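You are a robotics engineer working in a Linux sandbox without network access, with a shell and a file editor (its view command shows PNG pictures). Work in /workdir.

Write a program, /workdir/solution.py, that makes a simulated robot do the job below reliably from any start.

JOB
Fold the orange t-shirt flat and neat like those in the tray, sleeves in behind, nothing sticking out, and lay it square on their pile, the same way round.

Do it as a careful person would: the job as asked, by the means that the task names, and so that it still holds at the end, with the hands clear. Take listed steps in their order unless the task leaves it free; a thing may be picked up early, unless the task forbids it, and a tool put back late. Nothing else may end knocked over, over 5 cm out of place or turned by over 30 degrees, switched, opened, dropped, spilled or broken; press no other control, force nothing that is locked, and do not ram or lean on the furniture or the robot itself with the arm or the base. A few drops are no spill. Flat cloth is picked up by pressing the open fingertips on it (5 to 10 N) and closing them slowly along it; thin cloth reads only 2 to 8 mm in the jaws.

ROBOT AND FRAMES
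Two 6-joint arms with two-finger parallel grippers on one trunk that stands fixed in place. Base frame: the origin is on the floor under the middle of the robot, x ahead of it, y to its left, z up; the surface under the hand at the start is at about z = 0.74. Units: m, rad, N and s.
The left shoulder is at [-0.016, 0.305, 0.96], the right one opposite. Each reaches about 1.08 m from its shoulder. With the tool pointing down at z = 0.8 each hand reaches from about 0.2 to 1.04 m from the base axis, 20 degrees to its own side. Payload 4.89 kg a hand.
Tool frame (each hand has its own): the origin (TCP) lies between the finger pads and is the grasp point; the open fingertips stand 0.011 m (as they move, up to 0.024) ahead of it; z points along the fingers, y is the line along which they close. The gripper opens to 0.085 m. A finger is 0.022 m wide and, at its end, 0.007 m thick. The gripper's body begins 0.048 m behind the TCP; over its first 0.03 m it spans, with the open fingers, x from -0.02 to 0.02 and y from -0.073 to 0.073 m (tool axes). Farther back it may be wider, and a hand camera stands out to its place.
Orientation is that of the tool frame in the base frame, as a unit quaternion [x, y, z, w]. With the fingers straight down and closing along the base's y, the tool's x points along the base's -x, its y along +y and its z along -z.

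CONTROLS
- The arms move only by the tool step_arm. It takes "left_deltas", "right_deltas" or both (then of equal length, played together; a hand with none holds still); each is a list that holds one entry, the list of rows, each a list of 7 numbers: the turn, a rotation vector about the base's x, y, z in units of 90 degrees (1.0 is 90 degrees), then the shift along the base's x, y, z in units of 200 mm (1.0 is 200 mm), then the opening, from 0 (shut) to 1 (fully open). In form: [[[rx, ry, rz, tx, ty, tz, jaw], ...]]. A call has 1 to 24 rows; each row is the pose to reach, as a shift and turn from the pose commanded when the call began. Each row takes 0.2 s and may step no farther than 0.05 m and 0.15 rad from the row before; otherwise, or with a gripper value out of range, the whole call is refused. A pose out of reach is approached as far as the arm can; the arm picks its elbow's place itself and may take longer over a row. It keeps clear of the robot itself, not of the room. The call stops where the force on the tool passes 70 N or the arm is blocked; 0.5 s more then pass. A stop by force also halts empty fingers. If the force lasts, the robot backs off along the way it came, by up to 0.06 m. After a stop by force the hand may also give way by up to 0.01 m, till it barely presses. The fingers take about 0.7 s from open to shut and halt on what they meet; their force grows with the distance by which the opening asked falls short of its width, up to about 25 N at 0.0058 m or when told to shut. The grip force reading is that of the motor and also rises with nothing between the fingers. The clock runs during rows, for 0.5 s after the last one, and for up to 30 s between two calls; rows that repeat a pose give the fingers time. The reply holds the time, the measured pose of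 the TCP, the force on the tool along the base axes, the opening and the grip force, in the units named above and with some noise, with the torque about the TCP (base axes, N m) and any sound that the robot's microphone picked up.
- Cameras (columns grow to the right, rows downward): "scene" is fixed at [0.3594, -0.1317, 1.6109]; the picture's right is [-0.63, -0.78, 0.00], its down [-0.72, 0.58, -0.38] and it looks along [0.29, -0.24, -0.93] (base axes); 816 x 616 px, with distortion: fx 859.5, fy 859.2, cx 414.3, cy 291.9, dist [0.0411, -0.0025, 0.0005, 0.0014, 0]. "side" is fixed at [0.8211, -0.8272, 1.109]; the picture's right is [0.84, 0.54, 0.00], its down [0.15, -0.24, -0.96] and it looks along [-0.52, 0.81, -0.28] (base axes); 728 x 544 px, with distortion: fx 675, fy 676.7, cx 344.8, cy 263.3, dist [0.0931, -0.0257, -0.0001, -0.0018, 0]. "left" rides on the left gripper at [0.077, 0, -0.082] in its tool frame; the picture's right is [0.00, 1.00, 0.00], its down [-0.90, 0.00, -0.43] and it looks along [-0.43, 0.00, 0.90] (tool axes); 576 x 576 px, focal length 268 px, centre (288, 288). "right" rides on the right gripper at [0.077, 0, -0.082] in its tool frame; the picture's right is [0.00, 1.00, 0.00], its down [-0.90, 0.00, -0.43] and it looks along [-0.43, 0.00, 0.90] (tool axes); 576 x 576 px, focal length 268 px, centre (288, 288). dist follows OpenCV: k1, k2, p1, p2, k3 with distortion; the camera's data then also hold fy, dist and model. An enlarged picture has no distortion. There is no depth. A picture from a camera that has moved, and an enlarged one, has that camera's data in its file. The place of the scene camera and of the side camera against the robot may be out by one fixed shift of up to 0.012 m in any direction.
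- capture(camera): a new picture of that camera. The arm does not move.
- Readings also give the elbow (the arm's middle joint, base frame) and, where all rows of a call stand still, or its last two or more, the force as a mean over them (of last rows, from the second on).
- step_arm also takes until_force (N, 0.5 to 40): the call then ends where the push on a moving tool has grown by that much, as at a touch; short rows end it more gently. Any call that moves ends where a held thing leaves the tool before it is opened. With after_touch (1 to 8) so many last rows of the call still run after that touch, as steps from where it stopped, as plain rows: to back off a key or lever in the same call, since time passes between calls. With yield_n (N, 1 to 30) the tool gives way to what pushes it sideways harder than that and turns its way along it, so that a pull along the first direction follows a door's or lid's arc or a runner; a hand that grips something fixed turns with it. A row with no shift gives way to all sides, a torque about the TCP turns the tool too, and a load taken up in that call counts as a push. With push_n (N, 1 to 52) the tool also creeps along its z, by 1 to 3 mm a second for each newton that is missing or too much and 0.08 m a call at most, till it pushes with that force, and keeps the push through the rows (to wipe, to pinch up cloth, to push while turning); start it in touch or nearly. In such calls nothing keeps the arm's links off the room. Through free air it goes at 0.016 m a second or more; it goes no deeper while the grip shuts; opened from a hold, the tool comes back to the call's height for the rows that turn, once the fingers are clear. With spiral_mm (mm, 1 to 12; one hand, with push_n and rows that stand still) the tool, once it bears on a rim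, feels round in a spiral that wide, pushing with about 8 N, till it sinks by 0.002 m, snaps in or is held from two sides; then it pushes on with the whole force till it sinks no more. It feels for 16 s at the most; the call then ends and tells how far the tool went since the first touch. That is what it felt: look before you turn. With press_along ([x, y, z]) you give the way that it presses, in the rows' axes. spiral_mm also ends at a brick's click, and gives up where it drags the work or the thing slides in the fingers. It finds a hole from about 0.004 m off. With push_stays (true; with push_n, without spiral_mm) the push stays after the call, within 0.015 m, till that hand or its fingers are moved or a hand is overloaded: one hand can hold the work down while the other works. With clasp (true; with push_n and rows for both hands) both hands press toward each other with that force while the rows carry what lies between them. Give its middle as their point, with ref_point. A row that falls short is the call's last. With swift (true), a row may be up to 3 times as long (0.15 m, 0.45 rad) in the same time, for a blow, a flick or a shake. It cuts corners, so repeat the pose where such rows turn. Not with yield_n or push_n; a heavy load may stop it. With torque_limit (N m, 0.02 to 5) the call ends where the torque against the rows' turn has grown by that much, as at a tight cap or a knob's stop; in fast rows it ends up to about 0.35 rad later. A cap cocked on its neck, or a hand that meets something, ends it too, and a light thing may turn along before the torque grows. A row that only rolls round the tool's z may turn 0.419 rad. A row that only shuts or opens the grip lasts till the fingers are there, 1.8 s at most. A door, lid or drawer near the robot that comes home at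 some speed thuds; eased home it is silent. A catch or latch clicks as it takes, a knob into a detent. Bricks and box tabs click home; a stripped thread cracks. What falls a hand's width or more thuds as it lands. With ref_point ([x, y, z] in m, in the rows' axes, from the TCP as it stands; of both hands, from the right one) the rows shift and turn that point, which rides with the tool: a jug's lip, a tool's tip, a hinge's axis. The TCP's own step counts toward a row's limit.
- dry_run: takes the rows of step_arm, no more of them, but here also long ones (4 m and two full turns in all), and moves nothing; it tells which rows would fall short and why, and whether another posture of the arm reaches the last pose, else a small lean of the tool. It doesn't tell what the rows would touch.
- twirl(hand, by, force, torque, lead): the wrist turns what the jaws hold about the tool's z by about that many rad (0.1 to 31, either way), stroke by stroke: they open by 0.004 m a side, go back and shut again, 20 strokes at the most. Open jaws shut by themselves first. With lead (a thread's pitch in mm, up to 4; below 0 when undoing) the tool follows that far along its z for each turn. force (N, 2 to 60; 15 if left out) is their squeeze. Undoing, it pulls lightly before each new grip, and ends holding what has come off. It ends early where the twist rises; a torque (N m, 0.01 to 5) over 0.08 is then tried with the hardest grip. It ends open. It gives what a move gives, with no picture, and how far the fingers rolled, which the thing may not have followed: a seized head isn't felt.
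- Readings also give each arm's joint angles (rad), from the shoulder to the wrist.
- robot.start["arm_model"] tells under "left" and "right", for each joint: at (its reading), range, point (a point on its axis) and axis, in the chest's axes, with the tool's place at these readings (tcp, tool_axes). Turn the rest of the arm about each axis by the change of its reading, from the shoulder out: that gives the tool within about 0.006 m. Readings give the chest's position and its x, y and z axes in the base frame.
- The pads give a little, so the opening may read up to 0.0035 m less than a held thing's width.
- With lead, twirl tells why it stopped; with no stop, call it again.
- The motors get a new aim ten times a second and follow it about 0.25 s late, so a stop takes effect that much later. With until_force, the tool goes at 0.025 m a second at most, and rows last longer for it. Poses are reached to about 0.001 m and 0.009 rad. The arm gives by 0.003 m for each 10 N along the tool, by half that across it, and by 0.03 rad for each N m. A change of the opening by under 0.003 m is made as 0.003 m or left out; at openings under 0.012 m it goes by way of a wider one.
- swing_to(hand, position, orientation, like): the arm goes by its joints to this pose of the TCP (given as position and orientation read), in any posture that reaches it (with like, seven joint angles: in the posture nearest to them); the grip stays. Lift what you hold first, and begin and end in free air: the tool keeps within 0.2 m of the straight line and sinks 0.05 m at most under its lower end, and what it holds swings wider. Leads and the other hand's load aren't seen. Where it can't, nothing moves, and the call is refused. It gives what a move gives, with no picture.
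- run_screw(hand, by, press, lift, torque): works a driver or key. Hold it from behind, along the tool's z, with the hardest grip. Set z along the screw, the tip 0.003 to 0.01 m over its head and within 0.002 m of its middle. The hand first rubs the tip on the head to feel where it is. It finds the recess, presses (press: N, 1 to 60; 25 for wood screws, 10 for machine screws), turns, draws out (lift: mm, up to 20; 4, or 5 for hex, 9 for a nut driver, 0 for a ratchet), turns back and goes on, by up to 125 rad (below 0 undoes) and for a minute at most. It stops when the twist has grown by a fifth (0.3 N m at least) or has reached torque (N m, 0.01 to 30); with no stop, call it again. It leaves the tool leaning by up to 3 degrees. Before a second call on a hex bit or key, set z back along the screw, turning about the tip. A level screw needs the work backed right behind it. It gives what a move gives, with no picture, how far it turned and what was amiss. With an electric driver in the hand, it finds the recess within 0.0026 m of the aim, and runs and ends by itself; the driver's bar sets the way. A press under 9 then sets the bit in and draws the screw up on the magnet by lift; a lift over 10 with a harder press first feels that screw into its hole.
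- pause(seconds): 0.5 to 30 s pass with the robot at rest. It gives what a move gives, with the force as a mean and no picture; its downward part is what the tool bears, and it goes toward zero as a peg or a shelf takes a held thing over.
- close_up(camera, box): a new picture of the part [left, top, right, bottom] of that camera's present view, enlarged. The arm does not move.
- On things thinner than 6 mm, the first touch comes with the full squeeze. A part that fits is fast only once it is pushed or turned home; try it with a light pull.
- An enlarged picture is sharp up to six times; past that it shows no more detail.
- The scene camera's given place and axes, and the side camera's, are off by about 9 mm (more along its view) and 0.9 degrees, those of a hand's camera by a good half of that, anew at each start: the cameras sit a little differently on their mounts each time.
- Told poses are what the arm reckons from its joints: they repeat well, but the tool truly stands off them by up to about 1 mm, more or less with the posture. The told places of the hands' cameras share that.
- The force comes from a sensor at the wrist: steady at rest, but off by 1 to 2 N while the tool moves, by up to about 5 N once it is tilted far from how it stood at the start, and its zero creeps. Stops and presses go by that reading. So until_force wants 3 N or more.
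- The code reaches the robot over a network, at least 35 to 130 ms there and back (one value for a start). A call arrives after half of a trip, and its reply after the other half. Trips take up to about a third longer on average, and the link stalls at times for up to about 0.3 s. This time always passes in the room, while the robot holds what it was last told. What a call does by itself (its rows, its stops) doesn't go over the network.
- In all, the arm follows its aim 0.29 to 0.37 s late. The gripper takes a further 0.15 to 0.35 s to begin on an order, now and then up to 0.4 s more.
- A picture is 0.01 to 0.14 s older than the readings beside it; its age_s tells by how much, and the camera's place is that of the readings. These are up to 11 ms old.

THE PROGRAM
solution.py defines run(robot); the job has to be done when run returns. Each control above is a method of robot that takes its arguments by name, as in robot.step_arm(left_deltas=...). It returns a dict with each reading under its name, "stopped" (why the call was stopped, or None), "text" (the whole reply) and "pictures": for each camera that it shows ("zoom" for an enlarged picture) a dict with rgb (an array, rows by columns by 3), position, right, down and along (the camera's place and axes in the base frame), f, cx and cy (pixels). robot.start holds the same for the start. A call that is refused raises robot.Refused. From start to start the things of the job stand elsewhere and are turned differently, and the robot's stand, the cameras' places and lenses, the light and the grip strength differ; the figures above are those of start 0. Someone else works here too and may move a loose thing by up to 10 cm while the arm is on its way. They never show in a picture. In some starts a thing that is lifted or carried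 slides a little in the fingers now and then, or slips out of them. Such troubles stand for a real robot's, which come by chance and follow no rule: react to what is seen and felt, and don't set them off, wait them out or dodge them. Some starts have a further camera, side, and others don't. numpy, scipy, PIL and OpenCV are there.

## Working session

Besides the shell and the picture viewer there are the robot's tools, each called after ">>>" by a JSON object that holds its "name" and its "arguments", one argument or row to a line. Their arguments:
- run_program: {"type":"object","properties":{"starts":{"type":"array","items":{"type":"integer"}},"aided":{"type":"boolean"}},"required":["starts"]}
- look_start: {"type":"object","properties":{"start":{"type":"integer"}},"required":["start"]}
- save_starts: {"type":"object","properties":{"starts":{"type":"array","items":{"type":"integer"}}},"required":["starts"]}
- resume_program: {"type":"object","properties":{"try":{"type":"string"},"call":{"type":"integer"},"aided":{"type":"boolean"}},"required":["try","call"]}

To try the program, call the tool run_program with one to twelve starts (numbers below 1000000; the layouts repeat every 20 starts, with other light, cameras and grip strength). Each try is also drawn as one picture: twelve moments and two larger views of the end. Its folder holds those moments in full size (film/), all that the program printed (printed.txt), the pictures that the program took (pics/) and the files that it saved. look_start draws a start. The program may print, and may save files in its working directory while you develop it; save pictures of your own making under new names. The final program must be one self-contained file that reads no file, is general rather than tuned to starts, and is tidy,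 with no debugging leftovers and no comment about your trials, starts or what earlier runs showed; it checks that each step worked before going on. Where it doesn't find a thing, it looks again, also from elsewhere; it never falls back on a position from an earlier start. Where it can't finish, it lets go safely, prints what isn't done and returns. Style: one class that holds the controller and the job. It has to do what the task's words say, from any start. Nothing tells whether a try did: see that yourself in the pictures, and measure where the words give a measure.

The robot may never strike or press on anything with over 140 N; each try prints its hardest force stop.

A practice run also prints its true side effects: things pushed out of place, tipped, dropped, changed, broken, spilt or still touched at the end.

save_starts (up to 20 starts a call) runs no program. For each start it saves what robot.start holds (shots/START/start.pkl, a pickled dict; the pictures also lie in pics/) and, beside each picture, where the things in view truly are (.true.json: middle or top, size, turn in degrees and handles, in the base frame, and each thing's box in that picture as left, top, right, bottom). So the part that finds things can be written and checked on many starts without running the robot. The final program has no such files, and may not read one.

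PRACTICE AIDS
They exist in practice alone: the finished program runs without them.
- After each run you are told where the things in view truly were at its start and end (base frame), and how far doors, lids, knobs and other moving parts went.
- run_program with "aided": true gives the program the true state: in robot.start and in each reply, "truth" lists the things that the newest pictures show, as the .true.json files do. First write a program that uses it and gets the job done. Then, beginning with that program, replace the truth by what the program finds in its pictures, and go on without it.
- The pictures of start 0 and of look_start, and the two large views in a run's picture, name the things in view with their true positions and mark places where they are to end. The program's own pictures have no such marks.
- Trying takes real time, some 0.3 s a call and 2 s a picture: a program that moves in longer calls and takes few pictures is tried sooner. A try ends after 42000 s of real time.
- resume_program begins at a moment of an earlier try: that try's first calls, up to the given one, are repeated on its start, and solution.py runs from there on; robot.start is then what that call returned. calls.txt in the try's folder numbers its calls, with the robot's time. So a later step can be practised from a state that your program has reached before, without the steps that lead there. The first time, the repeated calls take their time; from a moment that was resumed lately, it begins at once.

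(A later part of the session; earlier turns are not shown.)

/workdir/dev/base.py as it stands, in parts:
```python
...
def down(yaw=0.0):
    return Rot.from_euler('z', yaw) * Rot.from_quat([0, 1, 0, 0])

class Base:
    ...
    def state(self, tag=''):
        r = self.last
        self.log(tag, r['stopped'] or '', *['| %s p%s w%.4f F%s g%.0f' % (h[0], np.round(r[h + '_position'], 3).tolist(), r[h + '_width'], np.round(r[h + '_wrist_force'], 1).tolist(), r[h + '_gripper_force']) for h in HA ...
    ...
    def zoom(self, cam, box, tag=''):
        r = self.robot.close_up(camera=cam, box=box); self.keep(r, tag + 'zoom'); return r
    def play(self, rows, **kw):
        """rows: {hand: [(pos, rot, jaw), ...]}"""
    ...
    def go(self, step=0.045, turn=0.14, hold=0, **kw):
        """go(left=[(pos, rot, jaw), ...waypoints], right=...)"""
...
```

>>> {"name": "run_program", "arguments": {
  "starts": [4],
  "aided": true
}}

```text
start 4: the program ran to its end; ended at 18 s after 15 calls; force stops 0; side effects: club tee is still touched; picture: runs/003_start4/film.png
truly, at the start (base frame, m): orange t-shirt middle [0.611, -0.28, 0.775], its own corners (two of the hem, then the upper outer ends) [[0.692, -0.285, 0.742], [0.616, -0.303, 0.741], [0.594, -0.182, 0.741], [0.672, -0.353, 0.743]], the middle of its top edge [0.52, -0.227, 0.741], 17% lying open; folded club shirt middle [0.568, -0.695, 0.776], turned -84.0 degrees; folded club shirt middle [0.57, -0.7, 0.755], turned -87.0 degrees; shirt tray middle [0.568, -0.702, 0.747], turned -85.0 degrees
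truly, at the end (base frame, m): orange t-shirt middle [0.553, -0.3, 1.231], its own corners (two of the hem, then the upper outer ends) [[0.583, -0.258, 1.126], [0.58, -0.326, 1.217], [0.495, -0.267, 1.148], [0.629, -0.314, 1.055]], the middle of its top edge [0.454, -0.285, 1.157], 12% lying open
rt', 'centre': [0.57, -0.7, 0.755], 'size': [0.215, 0.244, 0.021], 'yaw': -87.0, 'tilt': 0, 'foot_top_z': [0.743, 0.767]}, {'name': 'shirt tray', 'centre': [0.568, -0.702, 0.747], 'size': [0.27, 0.32, 0.014], 'yaw': -85.0, 'tilt': 0, 'foot_top_z': [0.74, 0.754]}]
[   1.6      3] zoom
[   1.6      4] zoom
[   1.6      5] zoom
[   4.9      7] over heap  | l p[0.559, 0.04, 1.089] w0.0851 F[0.3, -0.3, 0.0] g0 | r p[0.611, -0.28, 1.0] w0.0851 F[0.2, 0.4, 0.5] g0
[   6.9     22] down  | l p[0.559, 0.04, 1.089] w0.0851 F[0.0, -0.8, 0.1] g0 | r p[0.611, -0.28, 0.81] w0.0851 F[0.0, -0.1, 0.6] g0
[  10.1    102] shut  | l p[0.559, 0.04, 1.089] w0.0851 F[-0.4, -0.7, 0.1] g0 | r p[0.611, -0.28, 0.811] w0.0110 F[-0.3, 0.7, 1.1] g31
[  13.5    203] up  | l p[0.559, 0.04, 1.089] w0.0851 F[-0.2, -0.4, -0.3] g0 | r p[0.55, -0.3, 1.349] w0.0110 F[0.0, 0.5, -0.9] g31
[{'name': 'orange t-shirt', 'centre': [0.554, -0.3, 1.231], 'corners': [[0.641, -0.306, 1.053], [0.611, -0.22, 1.197], [0.454, -0.285, 1.156], [0.569, -0.385, 1.098]], 'top_z': 1.38, 'own_corners': [[0.583, -0.257, 1.126], [0.58, -0.325, 1.216], [0.495, -0.268, 1.148], [0.628, -0.311, 1.055]], 'lies_open': 0.12, 'neck': [0.454, -0.285, 1.156]}]
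[  17.3    304] left look  | l p[0.45, 0.15, 1.1] w0.0851 F[-2.5, 1.6, -0.8] g0 | r p[0.55, -0.301, 1.35] w0.0110 F[-0.2, 0.2, -0.9] g31
[{'name': 'orange t-shirt', 'centre': [0.554, -0.3, 1.231], 'corners': [[0.641, -0.308, 1.054], [0.611, -0.221, 1.197], [0.454, -0.285, 1.156], [0.568, -0.386, 1.099]], 'top_z': 1.381, 'own_corners': [[0.583, -0.258, 1.127], [0.58, -0.325, 1.217], [0.495, -0.267, 1.148], [0.629, -0.313, 1.055]], 'lies_open': 0.12, 'neck': [0.454, -0.285, 1.156]}]
time: 17.3
left_position: [0.4502, 0.1496, 1.1001]
left_orientation: [0.529, 0.633, -0.365, 0.432]
left_wrist_force: [-2.5, 1.6, -0.8]
left_moment: [-0.13, -0.07, 0.27]
left_width: 0.0851
left_gripper_force: 0.1
left_joint angles: [-0.251, -0.307, 0.0, 2.293, 1.785, 0.377, -1.782]
left_elbow: [-0.0629, 0.3809, 1.365]
right_position: [0.55, -0.3006, 1.3504]
right_orientation: [-0.001, 1.0, -0.001, 0.001]
right_wrist_force: [-0.2, 0.2, -0.9]
right_moment: [-0.08, -0.03, -0.01]
right_width: 0.011
right_gripper_force: 30.9
right_joint angles: [-0.028, 0.131, 0.0, 0.871, 1.004, 1.573, -0.03]
right_elbow: [0.1159, -0.4149, 1.381]
left joints allow a turn about the tool's z of: [1.222, -4.712]
chest position: [0.0002, 0.0001, 0.96]
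chest axes: [[1.0, 0.0, -0.0001], [0.0, 1.0, 0.0], [0.0001, 0.0, 1.0]]
```

```bash
cd /workdir; ls -R runs/003_start4 | head -80; head -c 2500 runs/003_start4/printed.txt; cat runs/003_start4/calls.txt
```

```text
runs/003_start4:
001_right.pkl
002_zoom.pkl
003_zoom.pkl
004_zoom.pkl
005_right.pkl
006_scene.pkl
007_side.pkl
008_right.pkl
009_left.pkl
calls.txt
film
film.png
pics
printed.txt
solution.py

runs/003_start4/film:
00_0s.png
01_0s.png
02_5s.png
03_5s.png
04_5s.png
05_10s.png
06_10s.png
07_14s.png
08_14s.png
09_14s.png
10_18s.png
11_18s.png

runs/003_start4/pics:
000_left.json
000_left.png
000_right.json
000_right.png
000_scene.json
000_scene.png
000_side.json
000_side.png
002_right.json
002_right.png
003_zoom.json
003_zoom.png
004_zoom.json
004_zoom.png
005_zoom.json
005_zoom.png
007_right.json
007_right.png
013_scene.json
013_scene.png
014_side.json
014_side.png
015_right.json
015_right.png
017_left.json
017_left.png
/workdir/runs/003_start4 3.13.15 (main, Aug  5 2026, 12:25:43) [GCC 15.3.0] 2
[{'name': 'orange t-shirt', 'centre': [0.611, -0.28, 0.775], 'corners': [[0.719, -0.348, 0.744], [0.639, -0.18, 0.746], [0.514, -0.214, 0.75], [0.573, -0.365, 0.75]], 'top_z': 0.868, 'own_corners': [[0.692, -0.285, 0.742], [0.616, -0.303, 0.741], [0.594, -0.182, 0.741], [0.672, -0.353, 0.743]], 'lies_open': 0.17, 'neck': [0.52, -0.227, 0.741]}, {'name': 'folded club shirt', 'centre': [0.568, -0.695, 0.776], 'size': [0.215, 0.244, 0.021], 'yaw': -84.0, 'tilt': 0, 'foot_top_z': [0.766, 0.786]}, {'name': 'folded club shirt', 'centre': [0.57, -0.7, 0.755], 'size': [0.215, 0.244, 0.021], 'yaw': -87.0, 'tilt': 0, 'foot_top_z': [0.743, 0.767]}, {'name': 'shirt tray', 'centre': [0.568, -0.702, 0.747], 'size': [0.27, 0.32, 0.014], 'yaw': -85.0, 'tilt': 0, 'foot_top_z': [0.74, 0.754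]}]
[   1.6      1] over pile  | l p[0.559, 0.04, 1.09] w0.0851 F[0.0, -0.3, 0.4] g0 | r p[0.57, -0.7, 1.0] w0.0851 F[-0.4, 0.3, -0.3] g0
time: 1.6
left_position: [0.559, 0.0397, 1.0895]
left_orientation: [0.0, 1.0, 0.0, 0.001]
left_wrist_force: [0.0, -0.3, 0.4]
left_moment: [0.07, 0.0, 0.01]
left_width: 0.0851
left_gripper_force: 0.0
left_joint angles: [0.436, 0.293, 0.0, 1.368, 1.663, 1.571, 0.436]
left_elbow: [0.1679, 0.362, 1.3669]
right_position: [0.57, -0.7004, 0.9999]
right_orientation: [-0.001, 1.0, -0.001, -0.001]
right_wrist_force: [-0.4, 0.3, -0.3]
right_moment: [-0.05, -0.05, -0.01]
right_width: 0.0851
right_gripper_force: 0.1
right_joint angles: [-0.735, 0.232, 0.0, 1.682, 1.913, 1.573, -0.737]
right_elbow: [0.137, -0.4801, 1.3739]
right joints allow a turn about the tool's z of: [3.665, -2.269]
chest position: [0.0001, 0.0001, 0.96]
chest axes: [[1.0, 0.0, 0.0], [0.0, 1.0, 0.0], [0.0, 0.0, 1.0]]
['stopped', 'text', 'time', 'left_position', 'left_orientation', 'left_wrist_force', 'left_moment', 'left_width', 'left_gripper_force', 'left_joint angles', 'left_elbow', 'right_position', 'right_orientation', 'right_wrist_force', 'right_moment', 'right_width', 'right_gripper_force', 'right_joint angles', 'right_elbow', "right joints allow a turn about the tool's z of", 'chest position', 'chest axes', 'truth', 'pictures'] []
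[   1.6      2] shot
taken
['stopped', 'text', 'taken', 'truth', 'pictures']
[{'name': 'orange t-shirt', 'centre': [0.611, -0.28, 0.775], 'corners': [[0.719, -0.348, 0.744], [0.639, -0.18, 0.746], [0.514, -0.214, 0.75], [0.573, -0.365, 0.75]], 'top_z': 0.868, 'own_corners': [[0.692, -0.1 1.6 s step_arm
2 1.7 s capture
3 1.9 s close_up
4 2.0 s close_up
5 2.1 s close_up
6 4.9 s step_arm
7 5.1 s capture
8 6.9 s step_arm
9 10.1 s step_arm
10 13.5 s step_arm
11 13.6 s capture
12 13.7 s capture
13 13.9 s capture
14 17.3 s step_arm
15 17.4 s capture
```

View /workdir/runs/003_start4/film.png

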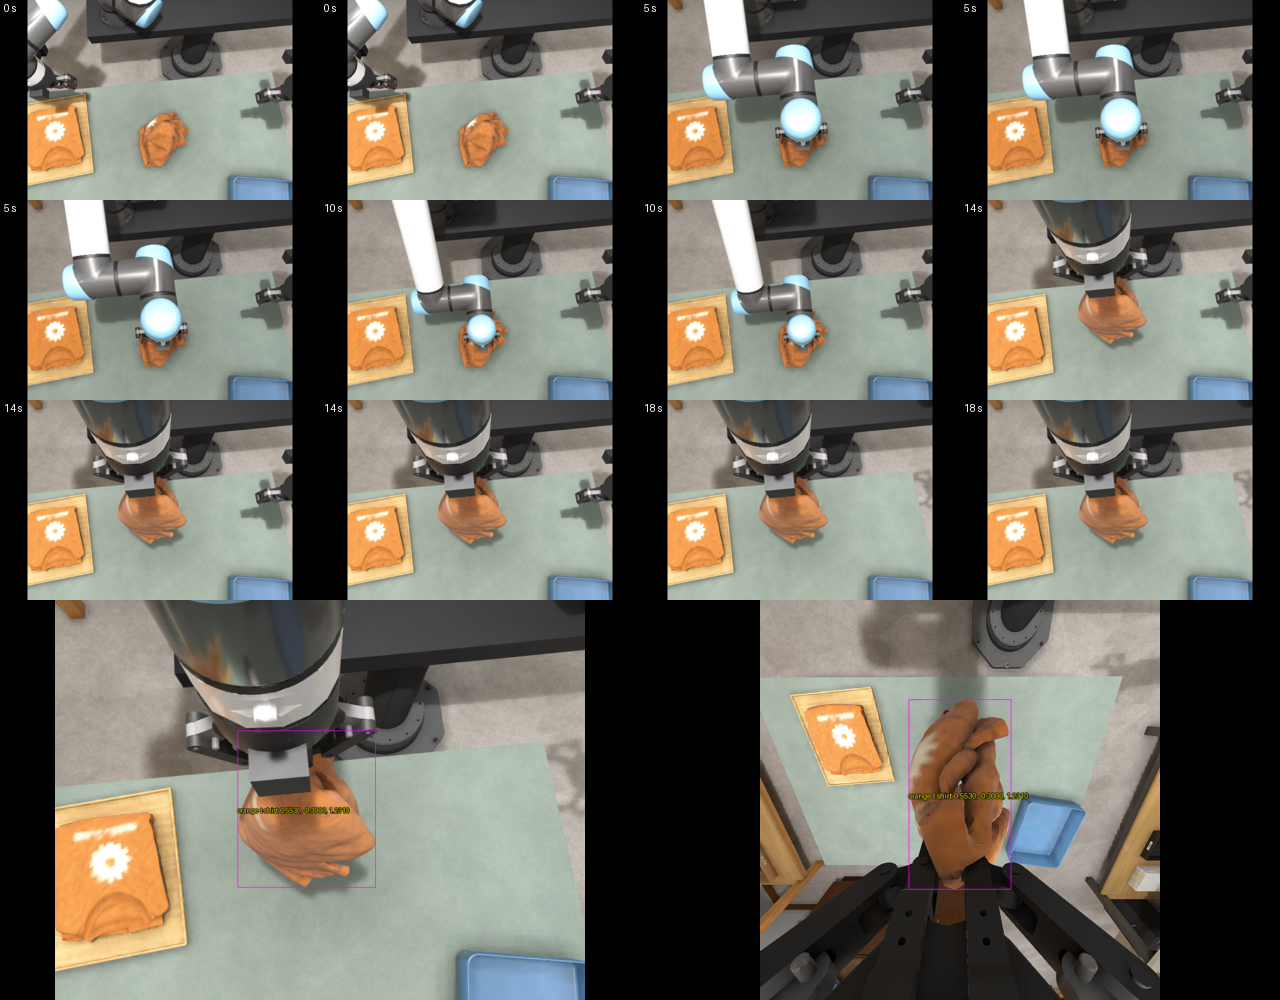

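```bash
cd /workdir; cat > dev/mont.py <<'EOF'
import sys, cv2, numpy as np, os
def mont(files, out, cols=3, h=500, labels=None):
    ims=[]
    for k,f in enumerate(files):
        im=cv2.imread(f) if isinstance(f,str) else f
        s=h/im.shape[0]; im=cv2.resize(im,(int(im.shape[1]*s),h),interpolation=cv2.INTER_AREA if s<1 else cv2.INTER_CUBIC)
        lab=labels[k] if labels else (os.path.basename(f)[:-4] if isinstance(f,str) else '')
        cv2.putText(im,lab,(4,16),0,0.5,(0,255,255),1); ims.append(im)
    rows=[np.hstack(ims[i:i+cols]) for i in range(0,len(ims),cols)]
    W=max(r.shape[1] for r in rows)
    cv2.imwrite(out,np.vstack([np.pad(r,((0,0),(0,W-r.shape[1]),(0,0))) for r in rows]))
if __name__=='__main__':
    mont(sys.argv[4:],sys.argv[1],int(sys.argv[2]),int(sys.argv[3]))
EOF
P=runs/003_start4/pics; python3 dev/mont.py view/a.png 3 600 $P/002_right.png $P/003_zoom.png $P/004_zoom.png $P/005_zoom.png $P/014_side.png $P/017_left.png; python3 -c "
import cv2
for n in ['003_zoom','004_zoom','005_zoom']: print(cv2.imread('$P/'+n+'.png').shape, open('$P/'+n+'.json').read())"
```

```text
(576, 576, 3) {"position": [0.4929, -0.7008, 1.0808], "right": [-0.0012, 1.0, -0.0023], "down": [0.903, 0.002, 0.4297], "along": [0.4297, -0.0016, -0.903], "f": 535.2, "cx": 288.0, "cy": 376.0, "age_s": 0.119}
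(612, 816, 3) {"position": [0.6644, -0.271, 1.7043], "right": [0.1068, 0.9943, 0.0], "down": [0.9652, -0.1037, -0.2401], "along": [-0.2388, 0.0257, -0.9707], "f": 1721.3, "cx": 1017.3, "cy": -18.7, "age_s": 0.13}
(612, 816, 3) {"position": [0.6644, -0.271, 1.7043], "right": [0.1068, 0.9943, 0.0], "down": [0.9652, -0.1037, -0.2401], "along": [-0.2388, 0.0257, -0.9707], "f": 2235.2, "cx": 390.6, "cy": -117.2, "age_s": 0.103}
```

View /workdir/view/a.png

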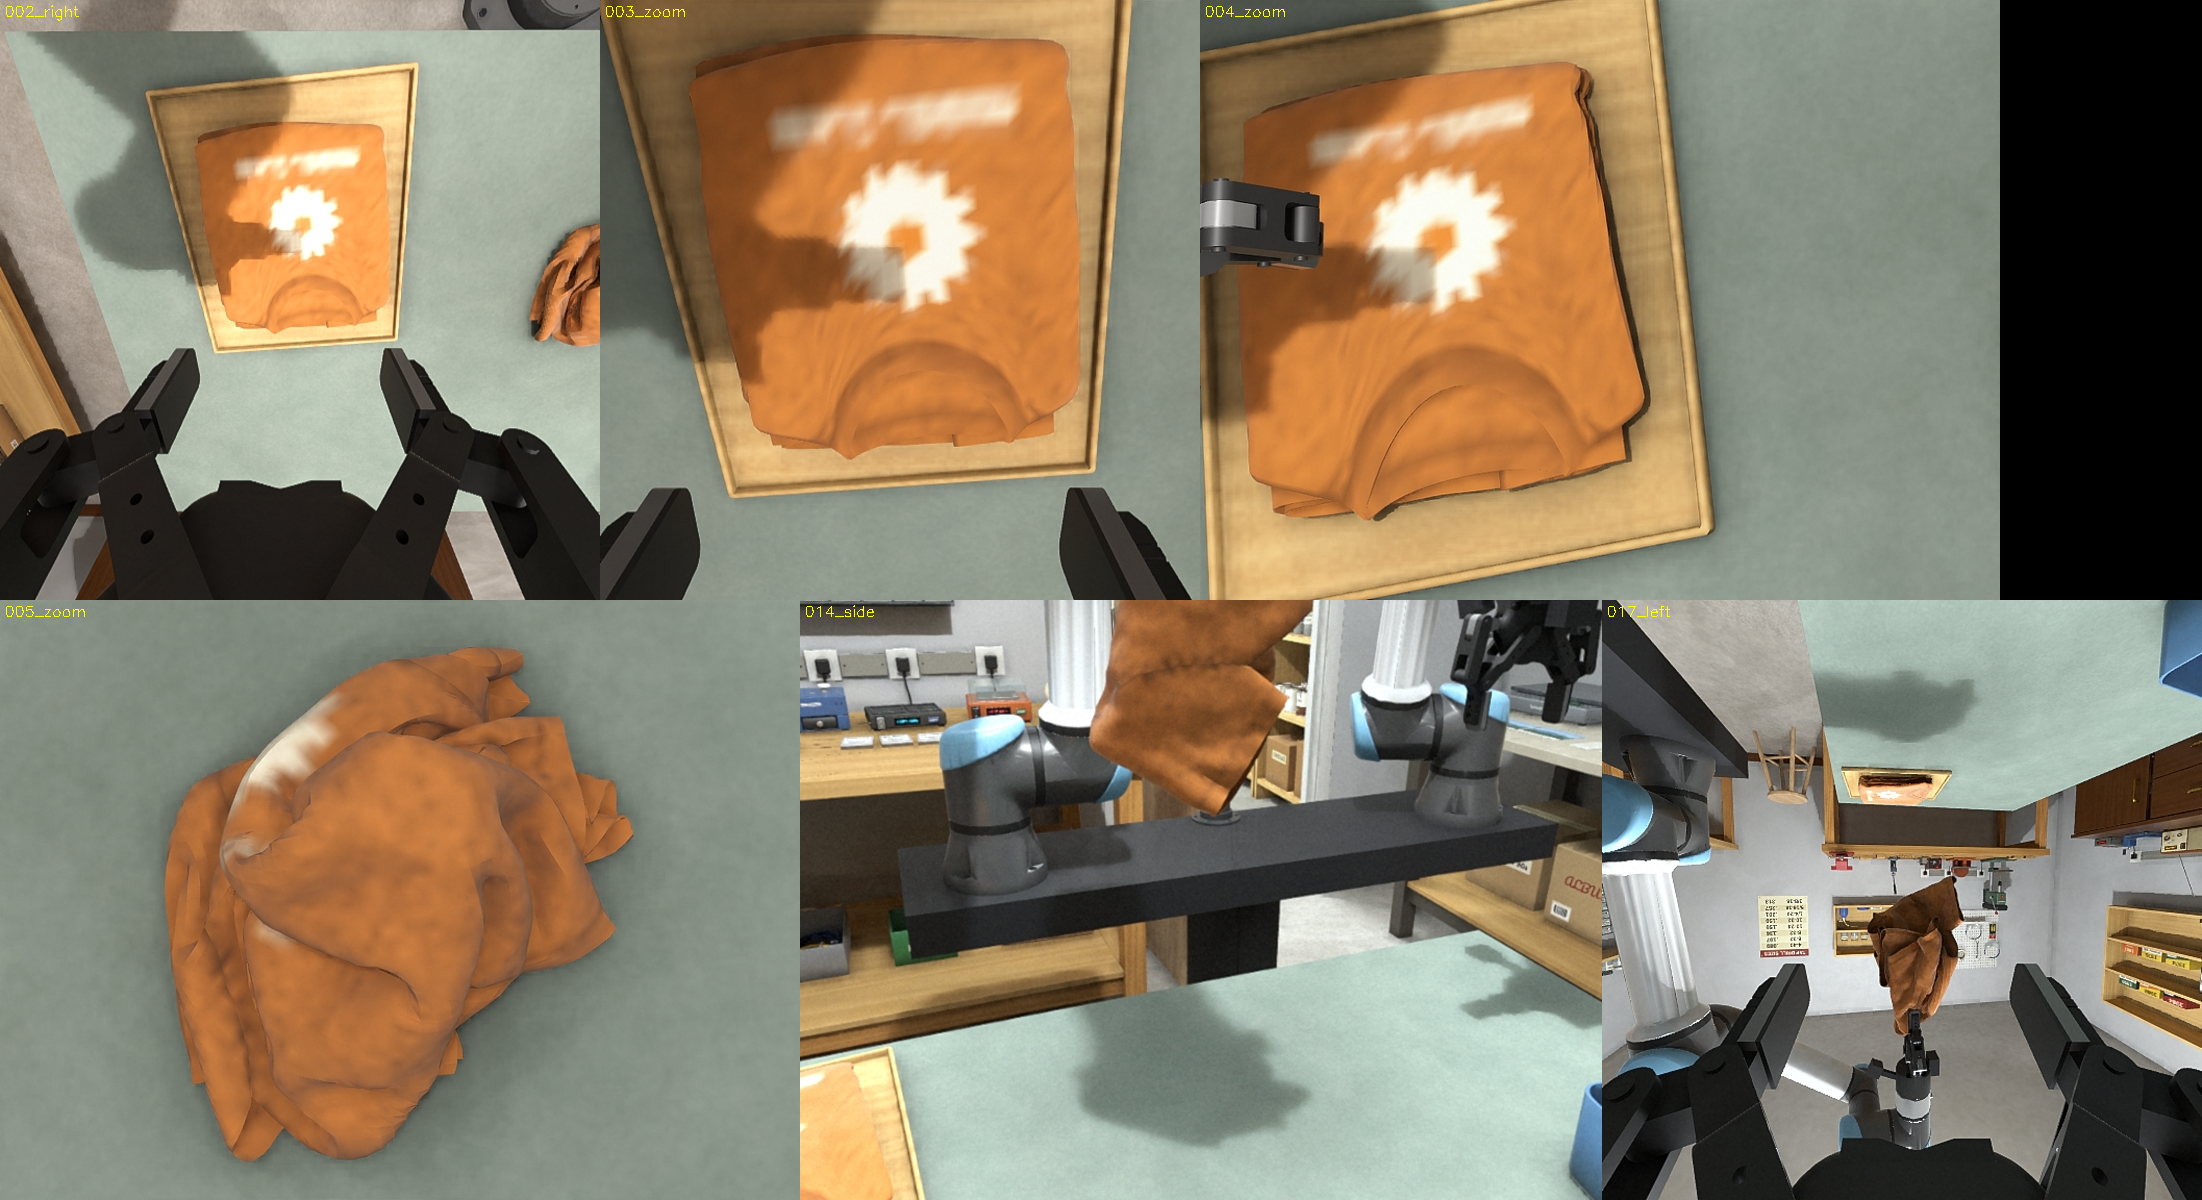

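```bash
cd /workdir
cat > dev/geo.py <<'EOF'
import numpy as np, cv2
def project(pic, P):
    d = np.asarray(P, float) - pic['position']
    z = d @ pic['along']; z = np.where(z > 1e-3, z, np.nan)
    x = d @ pic['right'] / z; y = d @ pic['down'] / z
    if 'dist' in pic:
        k1, k2, p1, p2, k3 = pic['dist']; r2 = x * x + y * y
        g = 1 + r2 * (k1 + r2 * (k2 + r2 * k3))
        x, y = x * g + 2 * p1 * x * y + p2 * (r2 + 2 * x * x), y * g + p1 * (r2 + 2 * y * y) + 2 * p2 * x * y
    return np.stack([pic['f'] * x + pic['cx'], pic.get('fy', pic['f']) * y + pic['cy']], -1)
def ortho(pic, x0=0.1, x1=1.2, y0=-1.2, y1=0.3, res=0.002, z=0.742):
    """rows: x from far to near; columns: y from left to right"""
    X, Y = np.meshgrid(np.arange(x1, x0, -res), np.arange(y1, y0, -res), indexing='ij')
    uv = np.nan_to_num(project(pic, np.stack([X, Y, np.full_like(X, z)], -1)), nan=-9).astype(np.float32) - 0.5
    return cv2.remap(pic['rgb'], uv[..., 0], uv[..., 1], cv2.INTER_LINEAR)
def grid(im, x0=0.1, x1=1.2, y0=-1.2, y1=0.3, res=0.002):
    im = im.copy()
    for x in np.arange(np.ceil(x0 * 10) / 10, x1, 0.1):
        r = int(round((x1 - x) / res)); cv2.line(im, (0, r), (8, r), (255, 255, 255)); cv2.putText(im, '%.1f' % x, (10, r + 4), 0, 0.4, (255, 255, 0))
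        for y in np.arange(np.ceil(y0 * 10) / 10, y1, 0.1):
            cv2.circle(im, (int(round((y1 - y) / res)), r), 1, (255, 255, 255), -1)
    for y in np.arange(np.ceil(y0 * 10) / 10, y1, 0.1):
        c = int(round((y1 - y) / res)); cv2.putText(im, '%.1f' % y, (c - 12, im.shape[0] - 4), 0, 0.4, (255, 255, 0))
    return im
EOF
python3 -c "
import sys; sys.path.insert(0,'dev')
from geo import *; from mont import mont; import pickle
r=pickle.load(open('runs/003_start4/008_right.pkl','rb'))
a=grid(ortho(r['pictures']['right']))
s=pickle.load(open('shots/4/start.pkl','rb'))
b=grid(ortho(s['pictures']['scene'])); c=grid(ortho(s['pictures']['left']))
d=grid(ortho(pickle.load(open('runs/003_start4/005_right.pkl','rb'))['pictures']['right']))
mont([x[:,:,::-1].copy() for x in (a,b,c,d)],'view/a.png',2,550)
"
```

```text
(no output)
```

View /workdir/view/a.png

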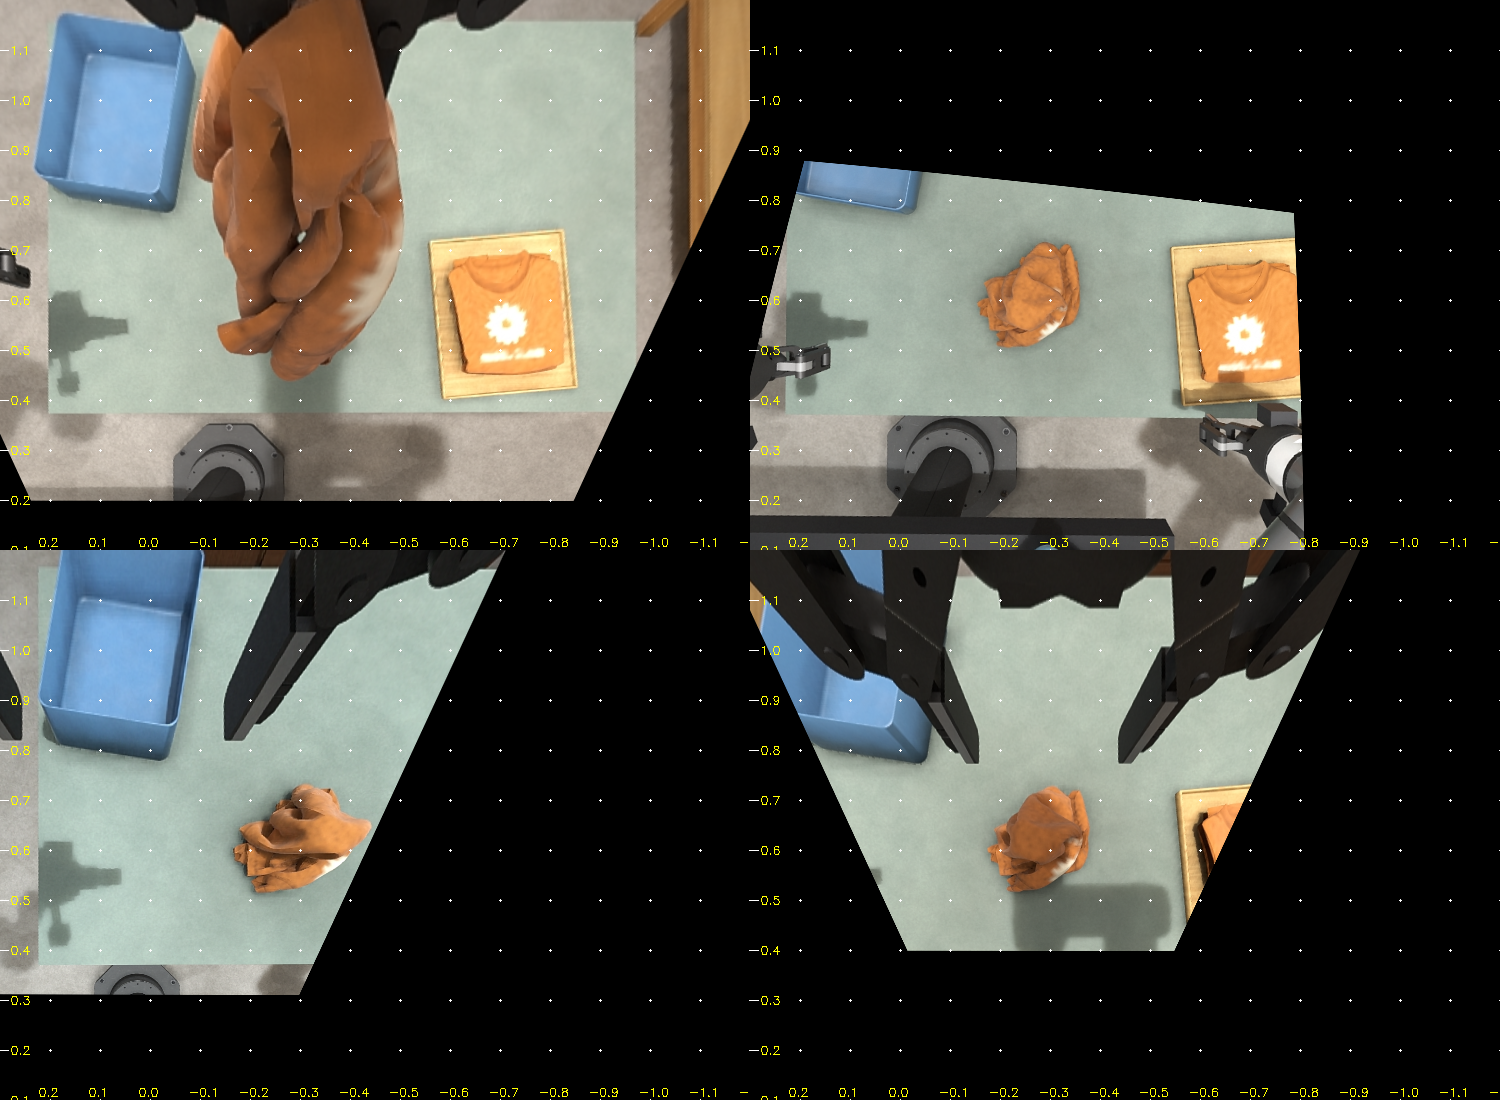

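```bash
cd /workdir; cat >> dev/base.py <<'EOF'

BASE = {'left': np.array([0.06, 0.42]), 'right': np.array([0.06, -0.42])}
SIDE = {'left': -0.134, 'right': 0.134}
def plane(hand, p):
    d = np.asarray(p[:2]) - BASE[hand]; D = np.linalg.norm(d)
    pan = np.arctan2(d[1], d[0]) - np.arcsin(SIDE[hand] / D)
    return pan, np.sqrt(D * D - SIDE[hand] ** 2)
def least_tilt(hand, p, arm=0.79):
    pan, r = plane(hand, p); h = p[2] - 0.96; rho = 0.262; D = np.hypot(r, h)
    c = (D * D + rho * rho - arm * arm) / (2 * D * rho)
    return max(0.0, np.pi - np.arctan2(r, h) - np.arccos(np.clip(c, -1, 1)) - 0.392) if c > -1 else 0.0
def pose(hand, p, yaw, tilt=None):
    pan, r = plane(hand, p)
    t = least_tilt(hand, p) if tilt is None else tilt
    return Rot.from_rotvec(-t * np.array([-np.sin(pan), np.cos(pan), 0])) * down(yaw)
EOF
cat > dev/e1b.py <<'EOF'
def run(robot):
    b = Base(robot)
    P = np.array([0.8, -0.45, 0.80])
    b.go(right=([0.7, -0.45, 1.0], down()), left=([0.5, 0.1, 1.0], down()))
    b.go(right=(P, down(), 1.0)); b.state('above')
    def at(z, jaw, **kw):
        return b.go(right=([P[0], P[1], z], down(), jaw), **kw)
    for jaw in (1.0, 0.7, 0.5, 0.3, 0.0):
        at(0.775, jaw, hold=4); b.state('jaw %.1f' % jaw)
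        b.go(right=([P[0], P[1], 0.74], down(), jaw), until_force=5); b.state('touch'); print(b.last['right_position'])
        b.last = robot.pause(seconds=0.5); b.state('pause'); print(b.last['right_position'])
    at(0.80, 0.5, hold=3)
    at(0.766, 0.5); b.state('near')
    p = b.pos['right']
    b.play({'right': [(p, down(), 0.5)] * 3}, push_n=7); b.state('push'); print(b.last['text'])
    p = b.pos['right']
    b.play({'right': [(p, down(), j) for j in (0.4, 0.3, 0.2, 0.1, 0.0)]}, push_n=7); b.state('shut'); print(b.last['text'])
    at(0.80, 0.5, hold=3)
    at(0.766, 0.5); b.state('near')
    p = b.pos['right']
    b.play({'right': [(p, down(), j) for j in (0.5, 0.5, 0.25, 0.0)]}, push_n=7); b.state('push and shut')
    at(0.80, 0.5, hold=3); b.state('up')
    b.play({'right': [(np.array([P[0], P[1], z]), down(), j) for z, j in ((0.775, 0.5), (0.7605, 0.5), (0.760, 0.5), (0.7605, 0.4), (0.761, 0.3), (0.7615, 0.2), (0.762, 0.1), (0.7625, 0.0), (0.762, 0.0), (0.7625, 0.0))]}); b.state('ff')
    at(0.80, 0.0); b.state('up')
    b.play({'right': [(np.array([P[0], P[1], z]), down(), j) for z, j in ((0.801, 0.5),)]}); b.state('open in one row')
    b.last = robot.pause(seconds=0.5); b.state('pause')
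    b.play({'right': [(np.array([P[0], P[1], z]), down(), j) for z, j in ((0.801, 0.0),)]}); b.state('shut only')
    b.play({'right': [(np.array([P[0], P[1], z]), down(), j) for z, j in ((0.801, 0.5),)]}); b.state('open only')
    b.go(right=([0.6, -0.3, 1.1], down(), 1.0), step=0.14, swift=True); b.state('swift')
    b.go(left=([0.5, 0.1, 1.2], Rot.from_euler('z', -1.2) * Rot.from_euler('y', -1.1) * down())); b.state('left look')
    for yaw in (0, 0.8, 1.57):
        b.go(right=([0.6, -0.3, 1.1], down(yaw), 1.0)); b.state(); print(b.last['right_joint angles'])
        b.zoom('left', [160, 160, 416, 416])
    b.go(right=([0.6, -0.4, 1.1], down(), 1.0), left=([0.5, 0.1, 1.2], down(-1.2)))
    for yaw in (0, 0.8, 1.57):
        b.go(right=([0.5, -0.35, 1.2], Rot.from_euler('z', 1.3) * Rot.from_euler('y', -1.1) * down()), left=([0.6, 0.05, 1.1], down(-yaw))); b.state(); print(b.last['left_joint angles'])
        b.zoom('right', [160, 160, 416, 416])
    b.go(right=([0.5, -0.5, 1.2], down()), left=([0.5, 0.2, 1.1], down()))
    for p in ([0.55, -0.1, 1.3], [0.55, -0.25, 1.45], [0.6, -0.2, 1.0]):
        b.go(left=(p, pose('left', np.array(p), -0.7)), right=([0.5, -0.7, 1.1], down())); b.state('tilt %.2f' % least_tilt('left', np.array(p))); print(b.last['left_joint angles'])
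EOF
cat dev/base.py dev/e1b.py > solution.py
```

```text
(no output)
```

>>> {"name": "run_program", "arguments": {
  "starts": [4]
}}

```text
start 4: the program ran to its end; ended at 89 s after 50 calls; force stops 0; side effects: none; picture: runs/004_start4/film.png
truly, at the start (base frame, m): orange t-shirt middle [0.611, -0.28, 0.775], its own corners (two of the hem, then the upper outer ends) [[0.692, -0.285, 0.742], [0.616, -0.303, 0.741], [0.594, -0.182, 0.741], [0.672, -0.353, 0.743]], the middle of its top edge [0.52, -0.227, 0.741], 17% lying open; folded club shirt middle [0.568, -0.695, 0.776], turned -84.0 degrees; folded club shirt middle [0.57, -0.7, 0.755], turned -87.0 degrees; shirt tray middle [0.568, -0.702, 0.747], turned -85.0 degrees
truly, at the end (base frame, m): orange t-shirt middle [0.611, -0.28, 0.775], its own corners (two of the hem, then the upper outer ends) [[0.692, -0.285, 0.742], [0.616, -0.303, 0.741], [0.594, -0.182, 0.741], [0.672, -0.353, 0.743]], the middle of its top edge [0.52, -0.227, 0.741], 17% lying open; folded club shirt middle [0.568, -0.695, 0.776], turned -84.0 degrees; folded club shirt middle [0.57, -0.7, 0.755], turned -87.0 degrees; shirt tray middle [0.568, -0.702, 0.747], turned -85.0 degrees
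9 F[-0.8, -0.1, 2.3] g0
[  50.4     45] up  | l p[0.5, 0.1, 1.0] w0.0851 F[0.2, -0.4, 0.1] g0 | r p[0.8, -0.45, 0.8] w0.0000 F[-0.3, 0.0, 0.0] g25
[  52.1     46] open in one row  | l p[0.5, 0.1, 1.0] w0.0851 F[0.2, -0.3, 0.1] g0 | r p[0.8, -0.45, 0.8] w0.0429 F[-0.6, 0.0, -0.1] g0
[  53.2     47] pause  | l p[0.5, 0.1, 1.0] w0.0851 F[0.1, -0.5, 0.0] g0 | r p[0.8, -0.45, 0.8] w0.0429 F[-0.3, 0.1, 0.0] g0
[  54.8     49] shut only  | l p[0.5, 0.1, 1.0] w0.0851 F[0.3, -0.4, -0.1] g0 | r p[0.8, -0.45, 0.8] w0.0000 F[-0.4, 0.1, 0.1] g24
[  56.6     50] open only  | l p[0.5, 0.1, 1.0] w0.0851 F[0.2, -0.5, 0.1] g0 | r p[0.8, -0.45, 0.8] w0.0426 F[-0.4, 0.1, 0.2] g0
[  58.0     52] swift  | l p[0.5, 0.1, 1.0] w0.0851 F[-0.2, 0.6, -0.5] g0 | r p[0.6, -0.3, 1.099] w0.0851 F[-0.5, 0.1, -0.1] g0
[  61.2     54] left look  | l p[0.5, 0.1, 1.2] w0.0851 F[-2.2, 0.7, -1.4] g0 | r p[0.6, -0.3, 1.099] w0.0851 F[-0.4, 0.0, 0.1] g0
[  62.2     54]   | l p[0.5, 0.1, 1.2] w0.0851 F[-2.2, 0.7, -1.6] g0 | r p[0.6, -0.3, 1.099] w0.0851 F[-0.4, 0.0, 0.1] g0
[-0.026, 0.112, 0.0, 1.564, 1.674, 1.569, -0.026]
[  64.4     57]   | l p[0.5, 0.1, 1.2] w0.0851 F[-2.1, 0.8, -1.5] g0 | r p[0.6, -0.3, 1.099] w0.0851 F[-0.4, -0.3, 0.5] g0
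[-0.024, 0.113, 0.0, 1.562, 1.672, 1.571, -0.824]
[  66.5     59]   | l p[0.5, 0.1, 1.2] w0.0851 F[-2.4, 0.9, -1.5] g0 | r p[0.6, -0.3, 1.099] w0.0851 F[-0.2, -0.1, 0.0] g0
[-0.024, 0.113, 0.0, 1.562, 1.672, 1.574, -1.592]
[  73.0     66]   | l p[0.6, 0.05, 1.1] w0.0851 F[-0.8, 0.4, 0.9] g0 | r p[0.5, -0.35, 1.2] w0.0851 F[-1.6, -1.5, 0.6] g0
[0.394, 0.36, 0.0, 1.251, 1.607, 1.571, 0.394]
[  75.2     68]   | l p[0.6, 0.05, 1.1] w0.0851 F[-0.5, 0.6, 0.5] g0 | r p[0.5, -0.35, 1.2] w0.0851 F[-1.6, -1.4, 0.4] g0
[0.394, 0.36, 0.0, 1.251, 1.609, 1.573, -0.405]
[  77.4     71]   | l p[0.6, 0.05, 1.1] w0.0851 F[-0.5, -0.4, -0.3] g0 | r p[0.5, -0.35, 1.2] w0.0851 F[-1.8, -1.2, 0.7] g0
[0.396, 0.36, 0.0, 1.251, 1.611, 1.573, -1.176]
[  83.5     76] tilt 0.19  | l p[0.55, -0.1, 1.3] w0.0851 F[-0.8, -0.3, 0.1] g0 | r p[0.5, -0.7, 1.099] w0.0851 F[-0.4, 0.1, 0.7] g0
[0.627, 0.534, 0.0, 0.525, 1.248, 1.573, -0.07]
[  85.5     78] tilt 0.94  | l p[0.55, -0.25, 1.45] w0.0851 F[-2.3, 0.1, -1.1] g0 | r p[0.5, -0.7, 1.099] w0.0851 F[-0.3, 0.2, 0.2] g0
[0.777, 0.55, 0.0, 0.513, 2.0, 1.571, 0.075]
[  88.6     80] tilt 0.00  | l p[0.6, -0.2, 0.999] w0.0851 F[-0.1, -0.3, 0.6] g0 | r p[0.5, -0.7, 1.099] w0.0851 F[-0.3, -0.1, 0.3] g0
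[0.689, 0.85, 0.0, 0.719, 1.567, 1.571, -0.012]
```

```bash
cd /workdir; grep -v '^left\|^chest\|^right_[ojem]\|^right joints' runs/004_start4/printed.txt | sed 's/| l p[^|]*//' | head -48; python3 dev/mont.py view/a.png 3 450 runs/004_start4/pics/*zoom.png
```

```text
[   4.2      3] above  | r p[0.801, -0.45, 0.8] w0.0851 F[-0.4, 0.2, 0.4] g0
[   6.0      4] jaw 1.0  | r p[0.8, -0.45, 0.775] w0.0851 F[0.1, -0.2, 0.1] g0
[   8.0      6] touch stopped in row 1 (right hand): the force on the tool changed by as much as was asked; the commanded pose now lies on the row's line, as far along as the tool got | r p[0.801, -0.45, 0.751] w0.0851 F[-0.4, 0.1, 1.1] g0
[0.8008, -0.4499, 0.7511]
[   9.1      7] pause  | r p[0.801, -0.45, 0.751] w0.0851 F[-0.2, 0.0, 0.5] g0
[0.8007, -0.4498, 0.7512]
[  10.9      9] jaw 0.7  | r p[0.8, -0.45, 0.774] w0.0593 F[0.2, 0.1, -0.4] g0
[  12.7     10] touch stopped in row 1 (right hand): the force on the tool changed by as much as was asked; the commanded pose now lies on the row's line, as far along as the tool got | r p[0.8, -0.45, 0.759] w0.0593 F[0.6, 0.2, 1.3] g0
[0.7995, -0.4503, 0.7593]
[  13.8     11] pause  | r p[0.799, -0.45, 0.759] w0.0593 F[-0.2, 0.0, 0.5] g0
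[0.7994, -0.4502, 0.7594]
[  15.6     13] jaw 0.5  | r p[0.799, -0.45, 0.775] w0.0426 F[-0.4, 0.2, 0.1] g0
[  17.2     14] touch stopped in row 1 (right hand): the force on the tool changed by as much as was asked; the commanded pose now lies on the row's line, as far along as the tool got | r p[0.8, -0.45, 0.763] w0.0426 F[-0.8, 0.8, 1.7] g0
[0.7997, -0.4501, 0.7626]
[  18.3     15] pause  | r p[0.8, -0.45, 0.763] w0.0426 F[-0.7, 0.2, 0.9] g0
[0.7997, -0.4502, 0.7626]
[  20.1     17] jaw 0.3  | r p[0.8, -0.45, 0.775] w0.0251 F[-0.6, 0.3, -0.2] g0
[  21.6     18] touch stopped in row 1 (right hand): the force on the tool changed by as much as was asked; the commanded pose now lies on the row's line, as far along as the tool got | r p[0.8, -0.45, 0.764] w0.0251 F[-0.8, 0.2, 1.2] g0
[0.8, -0.4503, 0.7642]
[  22.8     19] pause  | r p[0.8, -0.45, 0.764] w0.0251 F[0.0, 0.4, 0.2] g0
[0.7999, -0.4504, 0.7643]
[  24.6     20] jaw 0.0  | r p[0.8, -0.45, 0.775] w0.0000 F[-0.7, 0.1, -0.2] g24
[  26.1     23] touch stopped in row 1 (right hand): the force on the tool changed by as much as was asked; the commanded pose now lies on the row's line, as far along as the tool got | r p[0.8, -0.45, 0.764] w0.0000 F[-0.5, -0.2, 0.8] g23
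[0.7998, -0.4497, 0.7641]
[  27.2     24] pause  | r p[0.8, -0.45, 0.764] w0.0000 F[-0.8, -0.2, 0.3] g24
[0.7998, -0.4497, 0.7641]
[  29.8     26] near  | r p[0.8, -0.45, 0.766] w0.0429 F[-0.3, 0.9, -0.1] g0
[  31.2     27] push  | r p[0.8, -0.45, 0.762] w0.0433 F[-3.0, 0.6, 10.3] g2
time: 31.2
right_position: [0.8001, -0.4495, 0.7621]
right_wrist_force: [-3.0, 0.6, 10.3]
right_width: 0.0433
right_gripper_force: 1.5
[  39.0     34] shut  | r p[0.8, -0.45, 0.764] w0.0000 F[-1.1, 0.1, 5.9] g12
time: 39.0
right_position: [0.8004, -0.4496, 0.7641]
right_wrist_force: [-1.1, 0.1, 5.9]
right_width: 0.0
right_gripper_force: 11.9
[  41.6     37] near  | r p[0.8, -0.451, 0.764] w0.0429 F[-0.5, 0.7, 0.0] g0
[  44.4     39] push and shut  | r p[0.8, -0.451, 0.764] w0.0000 F[0.6, -1.9, 6.1] g25
[  46.0     41] up  | r p[0.799, -0.449, 0.797] w0.0426 F[-0.5, 0.2, -0.2] g0
[  48.7     43] ff stopped in row 5 (right hand): the held thing left the tool; the commanded pose is now the measured one | r p[0.8, -0.449, 0.764] w0.0239 F[-0.8, -0.1, 2.3] g0
[  50.4     45] up  | r p[0.8, -0.45, 0.8] w0.0000 F[-0.3, 0.0, 0.0] g25
[  52.1     46] open in one row  | r p[0.8, -0.45, 0.8] w0.0429 F[-0.6, 0.0, -0.1] g0
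[  53.2     47] pause  | r p[0.8, -0.45, 0.8] w0.0429 F[-0.3, 0.1, 0.0] g0
[  54.8     49] shut only  | r p[0.8, -0.45, 0.8] w0.0000 F[-0.4, 0.1, 0.1] g24
[  56.6     50] open only  | r p[0.8, -0.45, 0.8] w0.0426 F[-0.4, 0.1, 0.2] g0
```

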